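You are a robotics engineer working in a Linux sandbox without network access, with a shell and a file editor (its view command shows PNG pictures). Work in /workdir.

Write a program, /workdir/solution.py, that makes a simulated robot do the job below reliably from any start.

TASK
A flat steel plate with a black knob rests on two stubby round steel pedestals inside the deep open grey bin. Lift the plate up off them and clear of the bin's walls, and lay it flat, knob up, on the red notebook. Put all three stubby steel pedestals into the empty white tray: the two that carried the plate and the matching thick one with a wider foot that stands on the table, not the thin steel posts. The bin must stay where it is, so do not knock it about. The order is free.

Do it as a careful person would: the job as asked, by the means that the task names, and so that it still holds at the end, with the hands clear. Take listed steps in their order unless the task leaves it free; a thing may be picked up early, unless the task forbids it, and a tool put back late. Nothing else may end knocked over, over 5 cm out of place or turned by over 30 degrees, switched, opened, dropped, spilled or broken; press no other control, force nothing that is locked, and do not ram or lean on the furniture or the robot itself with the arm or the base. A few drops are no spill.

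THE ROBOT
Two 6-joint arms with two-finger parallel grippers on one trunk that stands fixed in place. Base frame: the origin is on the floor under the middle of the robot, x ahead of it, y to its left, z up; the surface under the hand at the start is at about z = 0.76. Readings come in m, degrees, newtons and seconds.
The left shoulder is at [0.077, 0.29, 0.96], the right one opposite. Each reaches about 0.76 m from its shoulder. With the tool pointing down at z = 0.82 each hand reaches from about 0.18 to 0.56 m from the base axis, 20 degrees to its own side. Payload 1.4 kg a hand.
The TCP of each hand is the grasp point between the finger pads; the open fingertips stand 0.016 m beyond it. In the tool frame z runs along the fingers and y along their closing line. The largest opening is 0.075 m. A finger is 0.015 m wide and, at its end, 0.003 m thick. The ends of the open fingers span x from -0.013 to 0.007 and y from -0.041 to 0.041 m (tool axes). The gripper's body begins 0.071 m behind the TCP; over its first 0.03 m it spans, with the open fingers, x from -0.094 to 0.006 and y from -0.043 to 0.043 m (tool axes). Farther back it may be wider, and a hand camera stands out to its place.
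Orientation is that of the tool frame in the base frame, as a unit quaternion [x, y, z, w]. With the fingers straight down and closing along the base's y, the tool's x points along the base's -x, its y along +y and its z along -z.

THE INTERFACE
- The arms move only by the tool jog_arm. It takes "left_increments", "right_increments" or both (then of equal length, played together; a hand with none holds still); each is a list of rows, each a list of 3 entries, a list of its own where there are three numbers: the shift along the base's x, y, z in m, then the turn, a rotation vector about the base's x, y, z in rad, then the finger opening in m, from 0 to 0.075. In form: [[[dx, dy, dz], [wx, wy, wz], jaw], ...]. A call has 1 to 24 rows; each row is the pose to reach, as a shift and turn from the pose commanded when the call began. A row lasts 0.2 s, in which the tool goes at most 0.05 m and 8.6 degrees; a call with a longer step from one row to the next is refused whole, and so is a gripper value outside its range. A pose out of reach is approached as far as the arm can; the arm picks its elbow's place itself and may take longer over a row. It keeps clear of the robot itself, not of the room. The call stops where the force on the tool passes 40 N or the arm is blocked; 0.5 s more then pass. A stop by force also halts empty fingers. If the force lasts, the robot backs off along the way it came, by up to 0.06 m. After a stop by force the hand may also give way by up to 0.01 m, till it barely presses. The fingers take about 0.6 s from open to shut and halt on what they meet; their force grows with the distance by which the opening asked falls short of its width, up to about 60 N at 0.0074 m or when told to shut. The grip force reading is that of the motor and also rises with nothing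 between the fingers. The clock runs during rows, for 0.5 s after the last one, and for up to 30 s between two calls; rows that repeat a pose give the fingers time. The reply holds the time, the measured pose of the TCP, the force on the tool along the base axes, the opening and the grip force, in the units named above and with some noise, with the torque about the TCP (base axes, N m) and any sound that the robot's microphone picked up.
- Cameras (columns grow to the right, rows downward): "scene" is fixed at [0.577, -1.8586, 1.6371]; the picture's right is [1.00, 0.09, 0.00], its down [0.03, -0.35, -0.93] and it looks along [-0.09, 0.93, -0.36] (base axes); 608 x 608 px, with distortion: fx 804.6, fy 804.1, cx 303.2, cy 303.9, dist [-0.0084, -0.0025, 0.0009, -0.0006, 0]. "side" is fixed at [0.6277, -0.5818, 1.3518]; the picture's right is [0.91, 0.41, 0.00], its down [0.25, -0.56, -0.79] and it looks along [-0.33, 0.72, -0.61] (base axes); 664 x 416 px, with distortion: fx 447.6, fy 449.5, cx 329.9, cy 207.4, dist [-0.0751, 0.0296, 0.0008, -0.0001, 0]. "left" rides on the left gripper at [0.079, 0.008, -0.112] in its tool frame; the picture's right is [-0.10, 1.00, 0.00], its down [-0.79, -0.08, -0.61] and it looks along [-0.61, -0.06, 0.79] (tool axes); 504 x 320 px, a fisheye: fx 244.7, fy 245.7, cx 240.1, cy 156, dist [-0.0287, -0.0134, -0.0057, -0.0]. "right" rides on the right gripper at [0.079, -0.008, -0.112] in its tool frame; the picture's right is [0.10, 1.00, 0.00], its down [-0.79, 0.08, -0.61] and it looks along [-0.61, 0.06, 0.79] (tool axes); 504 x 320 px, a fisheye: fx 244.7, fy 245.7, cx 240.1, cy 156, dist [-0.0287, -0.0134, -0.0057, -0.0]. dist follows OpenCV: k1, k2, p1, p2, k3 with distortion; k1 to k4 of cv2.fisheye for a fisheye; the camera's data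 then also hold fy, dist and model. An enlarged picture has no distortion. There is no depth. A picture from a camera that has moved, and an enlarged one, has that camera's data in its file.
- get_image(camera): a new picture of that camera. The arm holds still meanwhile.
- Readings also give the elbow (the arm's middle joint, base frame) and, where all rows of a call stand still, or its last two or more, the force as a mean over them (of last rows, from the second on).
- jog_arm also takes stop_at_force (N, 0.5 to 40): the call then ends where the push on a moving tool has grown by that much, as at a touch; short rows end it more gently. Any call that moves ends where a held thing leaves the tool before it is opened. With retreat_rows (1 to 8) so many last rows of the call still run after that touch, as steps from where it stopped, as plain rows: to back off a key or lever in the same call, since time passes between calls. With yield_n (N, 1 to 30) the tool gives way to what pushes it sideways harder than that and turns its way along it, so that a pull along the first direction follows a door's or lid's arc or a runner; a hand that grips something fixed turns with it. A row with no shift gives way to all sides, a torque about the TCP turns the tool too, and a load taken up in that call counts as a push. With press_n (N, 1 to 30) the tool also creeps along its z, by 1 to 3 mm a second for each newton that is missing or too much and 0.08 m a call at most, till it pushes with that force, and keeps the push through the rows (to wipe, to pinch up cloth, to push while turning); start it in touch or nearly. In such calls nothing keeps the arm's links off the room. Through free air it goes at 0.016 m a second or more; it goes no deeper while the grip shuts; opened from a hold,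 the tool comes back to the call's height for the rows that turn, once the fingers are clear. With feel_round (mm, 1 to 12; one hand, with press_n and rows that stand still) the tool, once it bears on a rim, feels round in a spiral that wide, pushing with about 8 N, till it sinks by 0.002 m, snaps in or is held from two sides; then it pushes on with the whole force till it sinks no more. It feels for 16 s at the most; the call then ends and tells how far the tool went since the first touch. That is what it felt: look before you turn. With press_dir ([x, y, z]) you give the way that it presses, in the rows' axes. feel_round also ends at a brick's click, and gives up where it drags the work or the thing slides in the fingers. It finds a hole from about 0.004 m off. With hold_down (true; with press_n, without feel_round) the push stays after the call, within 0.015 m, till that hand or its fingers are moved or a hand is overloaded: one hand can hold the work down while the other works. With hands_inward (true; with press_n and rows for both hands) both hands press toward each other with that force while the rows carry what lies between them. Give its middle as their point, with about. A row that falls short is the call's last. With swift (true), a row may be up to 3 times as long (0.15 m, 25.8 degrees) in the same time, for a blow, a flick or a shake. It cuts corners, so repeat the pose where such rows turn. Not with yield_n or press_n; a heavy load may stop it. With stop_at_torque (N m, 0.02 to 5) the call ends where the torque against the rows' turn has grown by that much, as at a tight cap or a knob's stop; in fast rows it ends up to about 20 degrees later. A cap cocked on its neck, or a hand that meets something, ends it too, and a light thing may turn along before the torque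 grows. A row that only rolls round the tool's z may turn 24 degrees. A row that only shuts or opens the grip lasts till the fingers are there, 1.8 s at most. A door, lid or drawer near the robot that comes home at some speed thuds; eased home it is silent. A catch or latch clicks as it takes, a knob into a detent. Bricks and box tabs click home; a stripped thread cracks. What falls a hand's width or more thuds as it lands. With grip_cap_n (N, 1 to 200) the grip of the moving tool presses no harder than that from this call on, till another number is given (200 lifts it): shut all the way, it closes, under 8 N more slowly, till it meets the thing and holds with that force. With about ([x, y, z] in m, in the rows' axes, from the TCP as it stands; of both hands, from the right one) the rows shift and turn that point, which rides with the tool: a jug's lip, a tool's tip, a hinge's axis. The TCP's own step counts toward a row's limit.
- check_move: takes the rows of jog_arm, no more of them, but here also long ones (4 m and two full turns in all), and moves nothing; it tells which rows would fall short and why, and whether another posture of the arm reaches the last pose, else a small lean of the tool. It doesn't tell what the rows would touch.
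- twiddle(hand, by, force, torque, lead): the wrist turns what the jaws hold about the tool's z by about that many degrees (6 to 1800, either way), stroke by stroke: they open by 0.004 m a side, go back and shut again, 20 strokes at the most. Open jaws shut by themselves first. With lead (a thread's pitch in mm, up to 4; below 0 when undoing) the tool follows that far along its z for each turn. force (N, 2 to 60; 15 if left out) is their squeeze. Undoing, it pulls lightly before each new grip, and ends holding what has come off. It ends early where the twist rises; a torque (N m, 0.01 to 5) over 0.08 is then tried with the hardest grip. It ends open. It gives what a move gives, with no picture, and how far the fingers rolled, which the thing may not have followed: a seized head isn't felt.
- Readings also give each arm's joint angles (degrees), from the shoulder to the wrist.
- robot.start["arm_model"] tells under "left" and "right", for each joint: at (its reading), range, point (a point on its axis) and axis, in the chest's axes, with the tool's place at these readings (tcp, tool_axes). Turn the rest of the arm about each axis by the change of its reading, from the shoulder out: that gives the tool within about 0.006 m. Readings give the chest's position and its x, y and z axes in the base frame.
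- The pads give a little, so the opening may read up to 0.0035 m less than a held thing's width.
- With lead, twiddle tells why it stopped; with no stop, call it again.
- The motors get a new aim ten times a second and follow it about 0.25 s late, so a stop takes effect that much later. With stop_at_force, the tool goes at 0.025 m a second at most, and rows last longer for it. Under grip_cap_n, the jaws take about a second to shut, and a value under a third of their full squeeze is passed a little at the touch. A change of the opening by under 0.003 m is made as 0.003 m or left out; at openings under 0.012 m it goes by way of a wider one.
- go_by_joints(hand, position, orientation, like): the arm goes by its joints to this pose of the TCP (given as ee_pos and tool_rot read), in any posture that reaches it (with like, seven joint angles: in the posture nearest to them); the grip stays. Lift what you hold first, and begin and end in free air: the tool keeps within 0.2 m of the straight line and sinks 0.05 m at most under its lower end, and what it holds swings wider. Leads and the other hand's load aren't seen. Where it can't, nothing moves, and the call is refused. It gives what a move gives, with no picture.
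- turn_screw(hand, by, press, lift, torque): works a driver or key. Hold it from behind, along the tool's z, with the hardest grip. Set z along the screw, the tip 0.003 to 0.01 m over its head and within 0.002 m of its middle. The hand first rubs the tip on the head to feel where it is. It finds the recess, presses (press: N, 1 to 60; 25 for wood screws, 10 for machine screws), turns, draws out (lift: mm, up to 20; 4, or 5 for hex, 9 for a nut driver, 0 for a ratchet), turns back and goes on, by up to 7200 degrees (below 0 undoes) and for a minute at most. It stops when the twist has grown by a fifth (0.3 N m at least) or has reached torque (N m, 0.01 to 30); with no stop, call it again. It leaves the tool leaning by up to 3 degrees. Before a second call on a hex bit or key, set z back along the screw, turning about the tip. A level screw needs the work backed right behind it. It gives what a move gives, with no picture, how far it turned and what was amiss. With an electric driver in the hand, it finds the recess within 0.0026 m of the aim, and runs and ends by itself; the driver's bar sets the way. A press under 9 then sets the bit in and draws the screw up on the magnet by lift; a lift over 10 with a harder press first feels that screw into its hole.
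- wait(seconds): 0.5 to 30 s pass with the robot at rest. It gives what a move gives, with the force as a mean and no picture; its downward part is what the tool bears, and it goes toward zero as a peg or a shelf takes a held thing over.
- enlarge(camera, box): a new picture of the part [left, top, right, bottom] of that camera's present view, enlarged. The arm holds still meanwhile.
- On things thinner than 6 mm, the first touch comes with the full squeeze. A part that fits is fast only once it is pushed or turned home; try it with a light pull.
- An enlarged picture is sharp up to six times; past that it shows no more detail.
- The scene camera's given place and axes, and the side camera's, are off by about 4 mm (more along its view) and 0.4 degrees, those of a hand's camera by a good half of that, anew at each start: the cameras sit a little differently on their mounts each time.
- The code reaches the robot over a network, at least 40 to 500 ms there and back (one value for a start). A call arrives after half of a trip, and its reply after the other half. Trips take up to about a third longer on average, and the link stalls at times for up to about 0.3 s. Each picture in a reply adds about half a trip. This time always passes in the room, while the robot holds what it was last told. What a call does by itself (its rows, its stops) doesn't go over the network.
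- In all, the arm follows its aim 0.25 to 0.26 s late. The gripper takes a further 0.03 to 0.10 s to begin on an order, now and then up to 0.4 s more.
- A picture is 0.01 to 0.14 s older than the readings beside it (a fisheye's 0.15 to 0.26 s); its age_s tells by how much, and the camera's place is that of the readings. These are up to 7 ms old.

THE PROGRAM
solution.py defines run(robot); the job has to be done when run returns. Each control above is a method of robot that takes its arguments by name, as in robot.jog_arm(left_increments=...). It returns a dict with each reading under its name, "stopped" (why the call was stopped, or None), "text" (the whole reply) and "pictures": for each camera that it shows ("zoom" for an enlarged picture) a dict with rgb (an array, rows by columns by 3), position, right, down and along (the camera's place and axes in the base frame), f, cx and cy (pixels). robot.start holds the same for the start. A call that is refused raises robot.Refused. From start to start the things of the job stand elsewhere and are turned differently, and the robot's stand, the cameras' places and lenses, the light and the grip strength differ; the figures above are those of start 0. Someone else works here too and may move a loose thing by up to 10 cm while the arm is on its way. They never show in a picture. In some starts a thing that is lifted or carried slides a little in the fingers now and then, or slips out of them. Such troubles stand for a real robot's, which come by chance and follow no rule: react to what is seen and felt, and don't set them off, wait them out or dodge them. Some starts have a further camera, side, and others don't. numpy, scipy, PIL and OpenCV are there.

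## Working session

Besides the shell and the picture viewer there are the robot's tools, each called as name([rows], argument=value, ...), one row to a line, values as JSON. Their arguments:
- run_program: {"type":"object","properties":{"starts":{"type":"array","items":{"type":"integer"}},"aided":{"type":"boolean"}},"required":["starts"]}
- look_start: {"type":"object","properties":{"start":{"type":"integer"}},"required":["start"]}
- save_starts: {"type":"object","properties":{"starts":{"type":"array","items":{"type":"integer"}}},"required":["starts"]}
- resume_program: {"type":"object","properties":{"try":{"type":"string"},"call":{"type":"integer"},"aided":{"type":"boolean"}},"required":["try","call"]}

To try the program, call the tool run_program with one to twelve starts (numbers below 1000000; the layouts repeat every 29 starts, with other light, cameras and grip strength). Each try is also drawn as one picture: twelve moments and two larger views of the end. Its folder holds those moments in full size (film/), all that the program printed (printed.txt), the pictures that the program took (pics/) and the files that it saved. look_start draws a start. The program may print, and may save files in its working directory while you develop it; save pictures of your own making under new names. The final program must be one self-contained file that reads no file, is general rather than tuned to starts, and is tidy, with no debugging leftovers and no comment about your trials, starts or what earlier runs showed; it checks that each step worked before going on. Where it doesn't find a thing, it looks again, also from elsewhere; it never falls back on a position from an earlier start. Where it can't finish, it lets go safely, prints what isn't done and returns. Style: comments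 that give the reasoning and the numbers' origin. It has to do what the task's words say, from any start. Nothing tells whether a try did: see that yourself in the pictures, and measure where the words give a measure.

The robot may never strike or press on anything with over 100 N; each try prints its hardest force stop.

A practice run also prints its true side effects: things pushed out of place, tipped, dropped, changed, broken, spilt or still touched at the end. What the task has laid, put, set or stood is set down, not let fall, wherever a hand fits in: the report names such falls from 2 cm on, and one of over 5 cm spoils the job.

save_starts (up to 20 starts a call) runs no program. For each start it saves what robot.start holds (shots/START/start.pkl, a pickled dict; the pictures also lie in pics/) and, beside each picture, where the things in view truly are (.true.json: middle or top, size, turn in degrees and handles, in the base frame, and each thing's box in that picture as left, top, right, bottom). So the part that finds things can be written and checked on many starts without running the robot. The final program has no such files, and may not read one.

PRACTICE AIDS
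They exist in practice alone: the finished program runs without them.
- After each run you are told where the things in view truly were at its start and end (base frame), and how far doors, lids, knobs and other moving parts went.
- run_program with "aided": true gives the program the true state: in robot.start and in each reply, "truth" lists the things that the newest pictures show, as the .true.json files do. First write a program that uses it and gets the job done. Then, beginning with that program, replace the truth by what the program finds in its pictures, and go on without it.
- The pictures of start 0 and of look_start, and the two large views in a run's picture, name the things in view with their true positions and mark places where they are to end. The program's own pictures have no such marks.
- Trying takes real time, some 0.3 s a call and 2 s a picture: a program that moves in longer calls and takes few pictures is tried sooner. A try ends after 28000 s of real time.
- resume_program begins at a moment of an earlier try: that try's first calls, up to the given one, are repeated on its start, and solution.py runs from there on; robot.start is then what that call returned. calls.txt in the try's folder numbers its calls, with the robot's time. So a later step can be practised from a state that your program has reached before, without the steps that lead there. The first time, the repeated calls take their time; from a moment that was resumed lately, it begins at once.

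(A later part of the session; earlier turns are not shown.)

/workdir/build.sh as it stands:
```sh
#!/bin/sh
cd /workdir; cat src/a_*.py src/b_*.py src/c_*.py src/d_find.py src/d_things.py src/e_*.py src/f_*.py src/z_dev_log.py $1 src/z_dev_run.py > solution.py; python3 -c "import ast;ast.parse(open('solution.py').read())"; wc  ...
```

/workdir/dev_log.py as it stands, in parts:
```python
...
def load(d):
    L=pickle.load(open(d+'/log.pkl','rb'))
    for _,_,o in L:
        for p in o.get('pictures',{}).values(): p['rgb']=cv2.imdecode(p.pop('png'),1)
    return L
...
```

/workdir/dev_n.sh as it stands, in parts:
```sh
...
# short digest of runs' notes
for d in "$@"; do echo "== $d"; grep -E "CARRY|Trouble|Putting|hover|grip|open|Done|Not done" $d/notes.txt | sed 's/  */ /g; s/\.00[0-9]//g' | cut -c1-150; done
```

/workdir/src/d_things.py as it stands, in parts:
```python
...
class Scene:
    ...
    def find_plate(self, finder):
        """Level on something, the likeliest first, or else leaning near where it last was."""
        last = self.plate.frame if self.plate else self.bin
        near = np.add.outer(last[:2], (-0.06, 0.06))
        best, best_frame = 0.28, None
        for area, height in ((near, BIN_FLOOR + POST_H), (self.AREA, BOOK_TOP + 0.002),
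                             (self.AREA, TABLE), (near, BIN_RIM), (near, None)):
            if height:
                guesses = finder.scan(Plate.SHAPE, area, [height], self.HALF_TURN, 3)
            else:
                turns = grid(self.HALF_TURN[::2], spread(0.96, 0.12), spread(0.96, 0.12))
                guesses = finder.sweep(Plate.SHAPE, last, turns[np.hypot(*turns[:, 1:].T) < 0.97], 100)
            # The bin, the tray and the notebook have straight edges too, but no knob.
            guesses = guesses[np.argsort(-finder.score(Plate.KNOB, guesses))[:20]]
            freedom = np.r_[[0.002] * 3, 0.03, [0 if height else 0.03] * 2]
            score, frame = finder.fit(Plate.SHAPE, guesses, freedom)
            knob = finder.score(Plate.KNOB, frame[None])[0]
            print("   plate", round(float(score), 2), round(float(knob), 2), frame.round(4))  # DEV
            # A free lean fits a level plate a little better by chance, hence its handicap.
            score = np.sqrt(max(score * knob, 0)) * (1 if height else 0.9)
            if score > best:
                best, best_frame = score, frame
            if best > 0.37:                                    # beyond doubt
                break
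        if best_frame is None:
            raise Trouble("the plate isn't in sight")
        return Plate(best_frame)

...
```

run_program(starts=[15,19,20,21,23,24], aided=true)

```text
start 15: the program ran to its end; ended at 628 s after 377 calls; force stops 0; side effects: none; picture: runs/014_start15/film.png
truly, at the start (base frame, m): bath lid middle [0.45, -0.205, 0.816], turned -90.0 degrees; notebook middle [0.436, 0.226, 0.766], turned 78.0 degrees; drying tray top [0.46, 0.0, 0.761], turned 0.0 degrees; tall pedestal middle [0.344, 0.049, 0.779], turned 132.0 degrees; parts bin middle [0.45, -0.2, 0.822], turned 0.0 degrees; drying tray middle [0.46, 0.0, 0.769], turned 0.0 degrees; long optical post middle [0.61, -0.22, 0.803], turned -90.0 degrees; lid middle [0.635, 0.185, 0.943], turned -90.0 degrees; short optical post middle [0.61, -0.26, 0.791], turned -90.0 degrees; post rack middle [0.61, -0.28, 0.773], turned -90.0 degrees; deionised water bottle middle [0.635, 0.185, 0.854], turned -90.0 degrees; lid middle [0.62, 0.01, 0.81], turned -90.0 degrees; thumbscrew middle [0.608, -0.113, 0.775], turned -90.0 degrees; lab beaker middle [0.635, 0.09, 0.807], turned -90.0 degrees; crystal jar middle [0.62, 0.01, 0.786], turned -90.0 degrees; thumbscrew middle [0.632, -0.136, 0.775], turned -90.0 degrees
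truly, at the end (base frame, m): bath lid middle [0.441, 0.228, 0.787], turned 170.0 degrees; notebook middle [0.436, 0.226, 0.766], turned 78.0 degrees; tall pedestal middle [0.419, 0.004, 0.783], turned 180.0 degrees; drying tray top [0.46, 0.0, 0.761], turned 0.0 degrees; tall pedestal middle [0.463, 0.002, 0.783], turned -165.0 degrees; tall pedestal middle [0.503, -0.002, 0.783], turned 151.0 degrees; parts bin middle [0.45, -0.2, 0.822], turned 0.0 degrees; upper mirror knob middle [0.617, -0.432, 0.862], turned to 0.0 degrees (shut 0.0, open 120.0); cured mirror middle [0.583, -0.6, 0.768], turned -98.0 degrees; lower mirror knob middle [0.641, -0.408, 0.828], turned to 0.0 degrees (shut 0.0, open 120.0)
truly, parts that move: upper mirror knob turns from 0 (shut) to 120 (open) degrees: 0 at the start, 0 to 0 on the way, 0 at the end; lower mirror knob turns from 0 (shut) to 120 (open) degrees: 0 at the start, 0 to 0 on the way, 0 at the end
INJECTED drop at [ 0.477  0.013  0.913 -0.003  0.382  0.006]
91s Trouble: dropped on purpose.
INJECTED drop at [ 0.474  0.018  0.836 -0.087  0.132  0.002]
164s Trouble: dropped on purpose.
Done: the plate lies on the notebook and three pedestals are in the tray.

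start 19: the program ran to its end; ended at 997 s after 499 calls; force stops 0; side effects: none; picture: runs/014_start19/film.png
truly, at the start (base frame, m): bath lid middle [0.55, -0.155, 0.816], turned -90.0 degrees; notebook middle [0.521, 0.315, 0.766], turned 56.0 degrees; drying tray top [0.56, 0.05, 0.761], turned 0.0 degrees; tall pedestal middle [0.418, 0.01, 0.779], turned -160.0 degrees; drying tray middle [0.56, 0.05, 0.769], turned 0.0 degrees; lid middle [0.735, 0.235, 0.943], turned -90.0 degrees; deionised water bottle middle [0.735, 0.235, 0.854], turned -90.0 degrees; parts bin middle [0.55, -0.15, 0.822], turned 0.0 degrees; lid middle [0.72, 0.06, 0.81], turned -90.0 degrees; lab beaker middle [0.735, 0.14, 0.807], turned -90.0 degrees; crystal jar middle [0.72, 0.06, 0.786], turned -90.0 degrees; thumbscrew middle [0.708, -0.017, 0.775], turned -90.0 degrees
truly, at the end (base frame, m): bath lid middle [0.529, 0.318, 0.787], turned 146.0 degrees; notebook middle [0.521, 0.315, 0.766], turned 56.0 degrees; tall pedestal middle [0.52, 0.053, 0.783], turned -158.0 degrees; drying tray top [0.56, 0.05, 0.761], turned 0.0 degrees; tall pedestal middle [0.6, -0.206, 0.778], turned 116.0 degrees; tall pedestal middle [0.562, 0.049, 0.783], turned -125.0 degrees
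truly, parts that move: upper mirror knob turns from 0 (shut) to 120 (open) degrees: 0 at the start, 0 to 0 on the way, 0 at the end; lower mirror knob turns from 0 (shut) to 120 (open) degrees: 0 at the start, 0 to 0 on the way, 0 at the end
INJECTED drop at [ 0.536 -0.137  0.849  1.484  0.484  0.007]
312s Trouble: dropped on purpose.
INJECTED drop at [ 0.534 -0.14   0.955  1.33   0.488 -0.051]
414s Trouble: dropped on purpose.
704s Trouble: there is no safe way to go on.
761s Trouble: there is no safe way to go on.
824s Trouble: there is no safe way to go on.
879s Trouble: there is no safe way to go on.
937s Trouble: there is no safe way to go on.
997s Trouble: there is no safe way to go on.
Not done, as last seen: 1 of the pedestals are not in the tray.

start 20: the program ran to its end; ended at 454 s after 318 calls; force stops 0; side effects: none; picture: runs/014_start20/film.png
truly, at the start (base frame, m): bath lid middle [0.45, -0.205, 0.816], turned -90.0 degrees; notebook middle [0.471, 0.302, 0.766], turned 18.0 degrees; drying tray top [0.467, 0.069, 0.761], turned 174.0 degrees; tall pedestal middle [0.335, 0.101, 0.779], turned -74.0 degrees; drying tray middle [0.467, 0.069, 0.769], turned 174.0 degrees; lid middle [0.635, 0.185, 0.943], turned -90.0 degrees; lid middle [0.62, 0.01, 0.81], turned -90.0 degrees; parts bin middle [0.45, -0.2, 0.822], turned 0.0 degrees; deionised water bottle middle [0.635, 0.185, 0.854], turned -90.0 degrees; lab beaker middle [0.635, 0.09, 0.807], turned -90.0 degrees; crystal jar middle [0.62, 0.01, 0.786], turned -90.0 degrees; upper mirror knob middle [0.617, -0.432, 0.862], turned to 0.0 degrees (shut 0.0, open 120.0); thumbscrew middle [0.608, -0.067, 0.775], turned -90.0 degrees; cured mirror middle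 [0.583, -0.6, 0.768], turned -98.0 degrees; thumbscrew middle [0.608, -0.113, 0.775], turned -90.0 degrees; lower mirror knob middle [0.641, -0.408, 0.828], turned to 0.0 degrees (shut 0.0, open 120.0)
truly, at the end (base frame, m): bath lid middle [0.478, 0.302, 0.787], turned -70.0 degrees; notebook middle [0.471, 0.302, 0.766], turned 18.0 degrees; tall pedestal middle [0.423, 0.065, 0.783], turned -180.0 degrees; drying tray top [0.467, 0.069, 0.761], turned 174.0 degrees; tall pedestal middle [0.468, 0.059, 0.783], turned -135.0 degrees; tall pedestal middle [0.511, 0.06, 0.783], turned -31.0 degrees; upper mirror knob middle [0.617, -0.432, 0.862], turned to 0.0 degrees (shut 0.0, open 120.0); parts bin middle [0.45, -0.2, 0.822], turned 0.0 degrees; cured mirror middle [0.583, -0.6, 0.768], turned -98.0 degrees; lower mirror knob middle [0.641, -0.408, 0.828], turned to 0.0 degrees (shut 0.0, open 120.0); short optical post middle [0.61, -0.26, 0.791], turned -90.0 degrees; waveplate lever middle [0.664, -0.628, 0.854], turned to -0.0 degrees (shut 0.0, open 46.0)
truly, parts that move: upper mirror knob turns from 0 (shut) to 120 (open) degrees: 0 at the start, 0 to 0 on the way, 0 at the end; lower mirror knob turns from 0 (shut) to 120 (open) degrees: 0 at the start, 0 to 0 on the way, 0 at the end; waveplate lever turns from 0 (shut) to 46 (open) degrees: -0 at the start, -0 to -0 on the way, -0 at the end
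INJECTED drop at [ 0.464  0.316  0.828 -0.178  0.287  0.003]
163s Trouble: dropped on purpose.
INJECTED drop at [ 0.498  0.074  0.883 -0.012  0.427 -0.014]
419s Trouble: dropped on purpose.
Done: the plate lies on the notebook and three pedestals are in the tray.

start 21: the program ran to its end; ended at 742 s after 393 calls; force stops 0; side effects: bath lid was dropped, not set down; picture: runs/014_start21/film.png
truly, at the start (base frame, m): bath lid middle [0.5, -0.105, 0.816], turned -90.0 degrees; notebook middle [0.439, 0.293, 0.766], turned -105.0 degrees; drying tray top [0.522, 0.092, 0.761], turned -2.0 degrees; tall pedestal middle [0.387, -0.021, 0.779], turned 129.0 degrees; drying tray middle [0.522, 0.092, 0.769], turned -2.0 degrees; parts bin middle [0.5, -0.1, 0.822], turned 0.0 degrees; lid middle [0.67, 0.11, 0.81], turned -90.0 degrees; crystal jar middle [0.67, 0.11, 0.786], turned -90.0 degrees; lid middle [0.685, 0.285, 0.943], turned -90.0 degrees; cured mirror middle [0.633, -0.5, 0.768], turned -98.0 degrees; thumbscrew middle [0.658, 0.033, 0.775], turned -90.0 degrees; lab beaker middle [0.685, 0.19, 0.807], turned -90.0 degrees; upper mirror knob middle [0.667, -0.332, 0.862], turned to 0.0 degrees (shut 0.0, open 120.0); deionised water bottle middle [0.685, 0.285, 0.854], turned -90.0 degrees; thumbscrew middle [0.658, -0.013, 0.775], turned -90.0 degrees; screw tray middle [0.67, 0.0, 0.771], turned -90.0 degrees
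truly, at the end (base frame, m): bath lid middle [0.552, -0.103, 0.807], turned -90.0 degrees; notebook middle [0.439, 0.293, 0.766], turned -105.0 degrees; tall pedestal middle [0.48, -0.163, 0.783], turned -89.0 degrees; drying tray top [0.522, 0.092, 0.761], turned -2.0 degrees; tall pedestal middle [0.453, 0.292, 0.792], turned 152.0 degrees; tall pedestal middle [0.387, -0.021, 0.779], turned 129.0 degrees
truly, parts that move: upper mirror knob turns from 0 (shut) to 120 (open) degrees: 0 at the start, 0 to 0 on the way, 0 at the end; lower mirror knob turns from 0 (shut) to 120 (open) degrees: 0 at the start, 0 to 0 on the way, 0 at the end
INJECTED drop at [ 0.511 -0.116  0.962 -0.437  0.759 -0.092]
78s Trouble: dropped on purpose.
INJECTED drop at [ 0.518 -0.159  0.897  1.545  0.596  0.001]
157s Trouble: dropped on purpose.
389s Trouble: the plate isn't in sight.
488s Trouble: the plate is no longer there.
577s Trouble: the left arm stopped in row 4 (left hand): the held thing left the tool; the commanded pose is now the measured one.
618s Trouble: the plate isn't in sight.
681s Trouble: the plate isn't in sight.
742s Trouble: the plate isn't in sight.
Not done, as last seen: the plate is not on the notebook; 3 of the pedestals are not in the tray.

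start 23: the program ran to its end; ended at 864 s after 450 calls; force stops 0; side effects: none; picture: runs/014_start23/film.png
truly, at the start (base frame, m): bath lid middle [0.5, -0.155, 0.816], turned -90.0 degrees; notebook middle [0.477, 0.306, 0.766], turned -177.0 degrees; drying tray top [0.51, 0.05, 0.761], turned 0.0 degrees; tall pedestal middle [0.387, 0.16, 0.779], turned 139.0 degrees; drying tray middle [0.51, 0.05, 0.769], turned 0.0 degrees; parts bin middle [0.5, -0.15, 0.822], turned 0.0 degrees; lid middle [0.685, 0.235, 0.943], turned -90.0 degrees; lid middle [0.67, 0.06, 0.81], turned -90.0 degrees; lab beaker middle [0.685, 0.14, 0.807], turned -90.0 degrees; crystal jar middle [0.67, 0.06, 0.786], turned -90.0 degrees; deionised water bottle middle [0.685, 0.235, 0.854], turned -90.0 degrees; thumbscrew middle [0.658, -0.017, 0.775], turned -90.0 degrees; upper mirror knob middle [0.667, -0.382, 0.862], turned to 0.0 degrees (shut 0.0, open 120.0); thumbscrew middle [0.658, -0.063, 0.775], turned -90.0 degrees; screw tray middle [0.67, -0.05, 0.771], turned -90.0 degrees; cured mirror middle [0.633, -0.55, 0.768], turned -98.0 degrees
truly, at the end (base frame, m): bath lid middle [0.474, 0.302, 0.787], turned 95.0 degrees; notebook middle [0.477, 0.306, 0.766], turned -177.0 degrees; tall pedestal middle [0.471, 0.044, 0.783], turned -169.0 degrees; drying tray top [0.51, 0.05, 0.761], turned 0.0 degrees; tall pedestal middle [0.51, 0.052, 0.783], turned -159.0 degrees; tall pedestal middle [0.56, 0.047, 0.783], turned 160.0 degrees; upper mirror knob middle [0.667, -0.382, 0.862], turned to 0.0 degrees (shut 0.0, open 120.0); cured mirror middle [0.633, -0.55, 0.768], turned -98.0 degrees; parts bin middle [0.5, -0.15, 0.822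], turned 0.0 degrees
truly, parts that move: upper mirror knob turns from 0 (shut) to 120 (open) degrees: 0 at the start, 0 to 0 on the way, 0 at the end; lower mirror knob turns from 0 (shut) to 120 (open) degrees: 0 at the start, 0 to 0 on the way, 0 at the end
INJECTED drop at [ 0.485 -0.141  0.857  1.662  0.56   0.016]
88s Trouble: dropped on purpose.
INJECTED drop at [ 0.486 -0.133  0.956  1.577  0.493 -0.012]
431s Trouble: dropped on purpose.
Done: the plate lies on the notebook and three pedestals are in the tray.

start 24: the program ran to its end; ended at 594 s after 347 calls; force stops 0; side effects: none; picture: runs/014_start24/film.png
truly, at the start (base frame, m): bath lid middle [0.5, -0.205, 0.816], turned -90.0 degrees; notebook middle [0.508, 0.172, 0.766], turned 79.0 degrees; drying tray top [0.5, 0.003, 0.761], turned 176.0 degrees; tall pedestal middle [0.38, 0.04, 0.779], turned -27.0 degrees; parts bin middle [0.5, -0.2, 0.822], turned 0.0 degrees; drying tray middle [0.5, 0.003, 0.769], turned 176.0 degrees; long optical post middle [0.66, -0.22, 0.803], turned -90.0 degrees; lid middle [0.685, 0.185, 0.943], turned -90.0 degrees; short optical post middle [0.66, -0.26, 0.791], turned -90.0 degrees; lid middle [0.67, 0.01, 0.81], turned -90.0 degrees; deionised water bottle middle [0.685, 0.185, 0.854], turned -90.0 degrees; post rack middle [0.66, -0.28, 0.773], turned -90.0 degrees; lab beaker middle [0.685, 0.09, 0.807], turned -90.0 degrees; thumbscrew middle [0.658, -0.113, 0.775], turned -90.0 degrees; crystal jar middle [0.67, 0.01, 0.786], turned -90.0 degrees; thumbscrew middle [0.658, -0.067, 0.775], turned -90.0 degrees
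truly, at the end (base frame, m): bath lid middle [0.512, 0.174, 0.787], turned 170.0 degrees; notebook middle [0.508, 0.172, 0.766], turned 79.0 degrees; tall pedestal middle [0.457, 0.008, 0.783], turned 175.0 degrees; drying tray top [0.5, 0.003, 0.761], turned 176.0 degrees; tall pedestal middle [0.501, 0.004, 0.783], turned -160.0 degrees; tall pedestal middle [0.546, -0.002, 0.783], turned 3.0 degrees; parts bin middle [0.5, -0.2, 0.822], turned 0.0 degrees; upper mirror knob middle [0.667, -0.432, 0.862], turned to 0.0 degrees (shut 0.0, open 120.0)
truly, parts that move: upper mirror knob turns from 0 (shut) to 120 (open) degrees: 0 at the start, 0 to 0 on the way, 0 at the end; lower mirror knob turns from 0 (shut) to 120 (open) degrees: 0 at the start, 0 to 0 on the way, 0 at the end
Done: the plate lies on the notebook and three pedestals are in the tray.
```

```bash
cd /workdir; export OMP_NUM_THREADS=1 OPENBLAS_NUM_THREADS=1; python3 dev_cache.py runs/014_start21 & python3 dev_cache.py runs/014_start19 runs/014_start23; wait; grep -E "CARRY|Trouble|Putting|hover|grip|open|   plate|choice" runs/014_start21/notes.txt | sed 's/  */ /g; s/\.00[0-9]//g' | cut -c1-130 | sed -n '1,70p'; python3 - <<'E'
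import pickle
for i,(k,g,T) in enumerate(pickle.load(open('/workdir/cache/014_start21.pkl','rb'))): print(i,k,[T['bath lid'][x] for x in('centre','yaw','tilt')] if 'bath lid' in T else '',[p['centre'] for p in T['peds']])
E
```

```text
runs/014_start21 [ 0.013 -0.013] [('s', 13), ('h', 1), ('s', 15), ('h', 1), ('s', 15), ('h', 1), ('s', 15), ('h', 1), ('s', 15), ('s', 15), ('h', 1), ('s', 15), ('h', 1), ('s', 15), ('s', 15), ('s', 15)]
runs/014_start19 [-0.013  0.013] [('s', 13), ('h', 1), ('s', 15), ('h', 1), ('s', 15), ('h', 1), ('s', 15), ('h', 1), ('s', 15), ('h', 1), ('s', 15), ('h', 1), ('s', 15), ('s', 15), ('s', 15), ('s', 15), ('s', 15), ('s', 15)]
runs/014_start23 [-0.013  0.013] [('s', 13), ('h', 1), ('s', 15), ('h', 1), ('s', 15), ('h', 1), ('s', 15), ('h', 1), ('s', 15), ('h', 1), ('s', 15), ('h', 1), ('s', 15), ('h', 1), ('s', 15)]
 plate 0.58 0.55 [ 0.5122 -0.1166 0.8024 -07 0. 0. ]
 choice plate [(0.67, 0.08), (inf, inf)]
36s CARRY left Plate [ 0.512 -0.117 0.825 -25 32 -5.157] [ 0.452 0.278 0.795 50 32 0. ] 0.08
 hover 6 0.49 [-1. -1.]
 grip 0.023 53.4 [ 0.5 -0.3 -1.9 0.2 -2.5 4.6]
78s Trouble: dropped on purpose.
 plate 0.11 -0.04 [ 0.5059 -0.1319 0.8055 03 0. 0. ]
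 plate 0.25 0.55 [ 0.5104 -0.1617 0.7745 0.2086 0. 0. ]
 choice plate [(2.3, 0.83), (inf, inf)]
 choice plate [(2.37, 0.83), (0.6, 0.09)]
111s CARRY right Plate [ 0.51 -0.162 0.797 100 40 0. ] [ 0.536 0.08 0.8 0. 40 0. ] 0.09
 hover 6 0.23 [0. 1.]
 grip 0.0238 53.1 [ 0.1 0.4 -1.7 1.7 -0.9 3. ]
157s Trouble: dropped on purpose.
 plate 0.12 0.0 [ 0.5277 -0.1591 0.8008 1.5779 0. 0. ]
 plate 0.28 0.57 [ 0.5055 -0.1124 0.7755 -0.0654 0. 0. ]
 choice plate [(1.07, 0.26), (inf, inf)]
 choice plate [(1.03, 0.26), (0.42, 0.06)]
198s CARRY right Plate [ 0.505 -0.112 0.798 90 40 0. ] [ 0.536 0.079 0.8 5. 40 0. ] 0.06
 hover 6 0.26 [1. 1.]
 grip 0.0241 53.3 [ 0.1 0.4 0.3 2. 3.6 -6. ]
 open [ 3.6 2.9 1.9 -5.8 17. 10.8] [-4.7, -4.8, 0.3] 0.0409
 plate 0.12 0.05 [0.5 0.0934 0.8 1.5329 0. 0. ]
 plate 0.34 0.53 [0.5388 0.0831 0.7744 1.5318 0. 0. ]
 choice plate [(0.13, 0.04), (inf, inf)]
297s CARRY left Plate [ 0.539 0.083 0.796 0. 16 0. ] [ 0.453 0.279 0.795 -15 16 0. ] 0.04
 hover 6 0.33 [-1. -1.]
 grip 0.0241 52.9 [-0.2 0.6 -0.8 2.2 0.4 0.9]
 open [2.1 0. 9. 1.6 5.2 0.6] [0.1, 0.7, 0.6] 0.0409
 plate 0.13 0.13 [0.4487 0.2734 0.8031 1.3129 0. 0. ]
 plate 0.26 0.05 [0.5425 0.0755 0.7752 1.5334 0. 0. ]
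 plate 0.29 0.0 [0.5421 0.0835 0.7587 1.5292 0. 0. ]
 plate 0.1 0.08 [0.4106 0.2966 0.8873 0.0353 0. 0. ]
 plate 0.22 0.42 [ 0.4628 0.2821 0.7833 2.9015 0.1646 -0.2133]
389s Trouble: the plate isn't in sight.
 plate 0.12 0.16 [0.4481 0.271 0.8032 1.3213 0. 0. ]
 plate 0.26 0.02 [0.5427 0.0758 0.7751 1.5325 0. 0. ]
 plate 0.28 0.01 [0.5419 0.0763 0.7586 1.5563 0. 0. ]
 plate 0.08 0.07 [0.4077 0.2604 0.8851 05 0. 0. ]
 plate 0.24 0.46 [ 0.4594 0.2826 0.7841 2.8789 0.1547 -0.1141]
 choice plate [(0.08, 0.01), (inf, inf)]
452s CARRY left Plate [ 0.458 0.28 0.806 50 8 0. ] [ 0.452 0.278 0.8 -40 0. 0. ] 0.01
 hover 6 0.14 [1. 0.]
488s Trouble: the plate is no longer there.
 plate 0.13 0.08 [0.4496 0.2793 0.8069 1.3145 0. 0. ]
 plate 0.24 0.04 [0.5433 0.0761 0.7711 1.5293 0. 0. ]
 plate 0.29 -0.01 [0.5434 0.0778 0.7557 1.524 0. 0. ]
 plate 0.07 0.05 [0.4023 0.3088 0.8854 0.032 0. 0. ]
 plate 0.21 0.47 [ 0.4577 0.2731 0.7852 1.2154 -0.1842 -0.042 ]
 choice plate [(0.1, 0.01), (inf, inf)]
529s CARRY left Plate [ 0.457 0.276 0.807 -60 8 0. ] [ 0.452 0.277 0.799 -55 0. 0. ] 0.01
 hover 6 0.25 [-1. 0.]
 grip 0.0238 53.1 [ 0.4 0.1 -0.4 0.6 1.5 5. ]
577s Trouble: the left arm stopped in row 4 (left hand): the held thing left the tool; the commanded pose is now the measured one.
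 plate 0.11 0.04 [0.4788 0.2564 0.7977 2.885 0. 0. ]
 plate 0.24 0.02 [0.5424 0.0759 0.775 1.5307 0. 0. ]
 plate 0.29 0.02 [0.5415 0.0756 0.7586 1.535 0. 0. ]
 plate 0.12 0.12 [ 0.4031 0.2727 0.8913 -06 0. 0. ]
 plate 0.24 0.17 [ 0.4637 0.2575 0.7687 1.3296 0.0186 -0.1463]
618s Trouble: the plate isn't in sight.
 plate 0.12 0.06 [0.4322 0.2861 0.8058 1.3109 0. 0. ]
 plate 0.22 0.02 [0.5281 0.0767 0.7722 1.529 0. 0. ]
 plate 0.26 -0.0 [0.5406 0.0792 0.7579 1.5288 0. 0. ]
 plate 0.07 0.05 [0.5173 0.2263 0.8859 2.7215 0. 0. ]
 plate 0.2 0.42 [ 0.4752 0.2812 0.7845 37 0.0436 -0.3586]
681s Trouble: the plate isn't in sight.
 plate 0.09 -0.01 [0.4265 0.281 0.807 1.3176 0. 0. ]
 plate 0.22 0.0 [0.5314 0.0837 0.7708 1.5325 0. 0. ]
 plate 0.29 0.01 [0.5422 0.0834 0.7586 1.5277 0. 0. ]
 plate 0.1 0.05 [0.4093 0.3027 0.8885 02 0. 0. ]
0 survey [[0.5, -0.105, 0.816], -90.0, 0] [[0.387, -0.021, 0.779], [0.5, -0.15, 0.783]]
1 hover [[0.5, -0.105, 0.816], -90.0, 0] [[0.387, -0.021, 0.779]]
2 survey [[0.552, -0.102, 0.81], -88.0, 118] [[0.387, -0.021, 0.779], [0.499, -0.15, 0.783], [0.497, -0.1, 0.783]]
3 hover [[0.552, -0.102, 0.81], -88.0, 118] [[0.499, -0.15, 0.783], [0.497, -0.1, 0.783], [0.387, -0.021, 0.779]]
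4 survey [[0.552, -0.103, 0.807], -90.0, 122] [[0.48, -0.163, 0.783], [0.493, -0.1, 0.783], [0.387, -0.021, 0.779]]
5 hover [[0.552, -0.103, 0.807], -90.0, 122] [[0.48, -0.163, 0.783], [0.493, -0.1, 0.783], [0.387, -0.021, 0.779]]
6 survey [[0.552, -0.103, 0.807], -90.0, 122] [[0.48, -0.163, 0.783], [0.526, 0.095, 0.783], [0.387, -0.021, 0.779]]
7 hover [[0.552, -0.103, 0.807], -90.0, 122] [[0.48, -0.163, 0.783], [0.526, 0.095, 0.783], [0.387, -0.021, 0.779]]
8 survey [[0.552, -0.103, 0.807], -90.0, 122] [[0.48, -0.163, 0.783], [0.444, 0.29, 0.792], [0.387, -0.021, 0.779]]
9 survey [[0.552, -0.103, 0.807], -90.0, 122] [[0.48, -0.163, 0.783], [0.444, 0.29, 0.792], [0.387, -0.021, 0.779]]
10 hover [[0.552, -0.103, 0.807], -90.0, 122] [[0.48, -0.163, 0.783], [0.444, 0.29, 0.792], [0.387, -0.021, 0.779]]
11 survey [[0.552, -0.103, 0.807], -90.0, 122] [[0.48, -0.163, 0.783], [0.444, 0.29, 0.792], [0.387, -0.021, 0.779]]
12 hover [[0.552, -0.103, 0.807], -90.0, 122] [[0.48, -0.163, 0.783], [0.444, 0.29, 0.792], [0.387, -0.021, 0.779]]
13 survey [[0.552, -0.103, 0.807], -90.0, 122] [[0.48, -0.163, 0.783], [0.453, 0.292, 0.792], [0.387, -0.021, 0.779]]
14 survey [[0.552, -0.103, 0.807], -90.0, 122] [[0.48, -0.163, 0.783], [0.453, 0.292, 0.792], [0.387, -0.021, 0.779]]
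15 survey [[0.552, -0.103, 0.807], -90.0, 122] [[0.48, -0.163, 0.783], [0.453, 0.292, 0.792], [0.387, -0.021, 0.779]]
```

View /workdir/runs/014_start21/film.png

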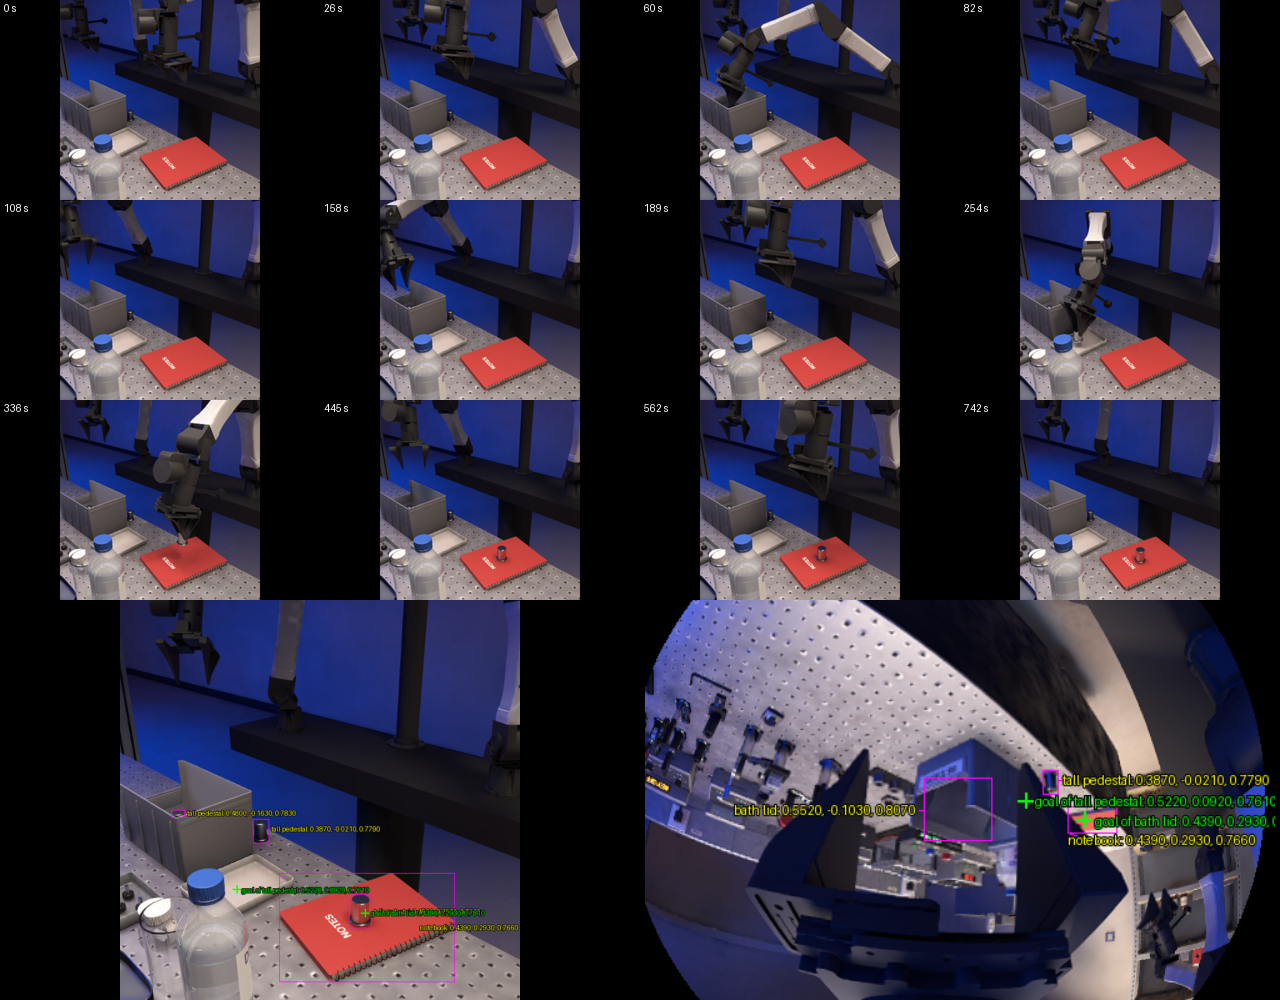

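```bash
cd /workdir; export OMP_NUM_THREADS=1 OPENBLAS_NUM_THREADS=1; python3 - <<'E'
s=open('src/d_things.py').read()
s=s.replace("score = np.sqrt(max(score * knob, 0)) * (1 if height else 0.9)","score = min(score * (1 if height else 0.9), knob + 0.05)")
s=s.replace("best, best_frame = 0.28, None","best, best_frame = 0.3, None").replace("if best > 0.37:     ","if best > 0.4:      ")
open('src/d_things.py','w').write(s)
E
cat > dev_s1.py <<'E'
import pickle,glob,numpy as np
for d in sorted(glob.glob('runs/0*_start*/log.pkl')):
    try: L=pickle.load(open(d,'rb'))
    except Exception: continue
    z0={}
    for i,(n,k,o) in enumerate(L):
        for s in('left','right'):
            if s+'_increments' in k:
                if k[s+'_increments'][-1][2]>0: z0.pop(s,None)
                else: z0.setdefault(s,(o[s+'_ee_pos'],o['time_s']))
                if o.get('stopped') and 'left the tool' in o['stopped'] and s in z0:
                    after={}
                    for _,_,p in L[i:i+25]:
                        for t in p.get('truth',[]):
                            if t['name'] in('bath lid','tall pedestal') and t.get('tilt',0)>3: after[t['name']]=(t['centre'],t['tilt'])
                    print(d[5:-8],i,s,'from',z0[s][0],'moved',(1e3*(np.array(o[s+'_ee_pos'])-z0[s][0])).round(),'after %.0fs'%(o['time_s']-z0[s][1]),after)
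E
python3 dev_s1.py
```

```text
Traceback (most recent call last):
  File "/workdir/dev_s1.py", line 6, in <module>
    for i,(n,k,o) in enumerate(L):
          ^^^^^^^
ValueError: too many values to unpack (expected 3)
```

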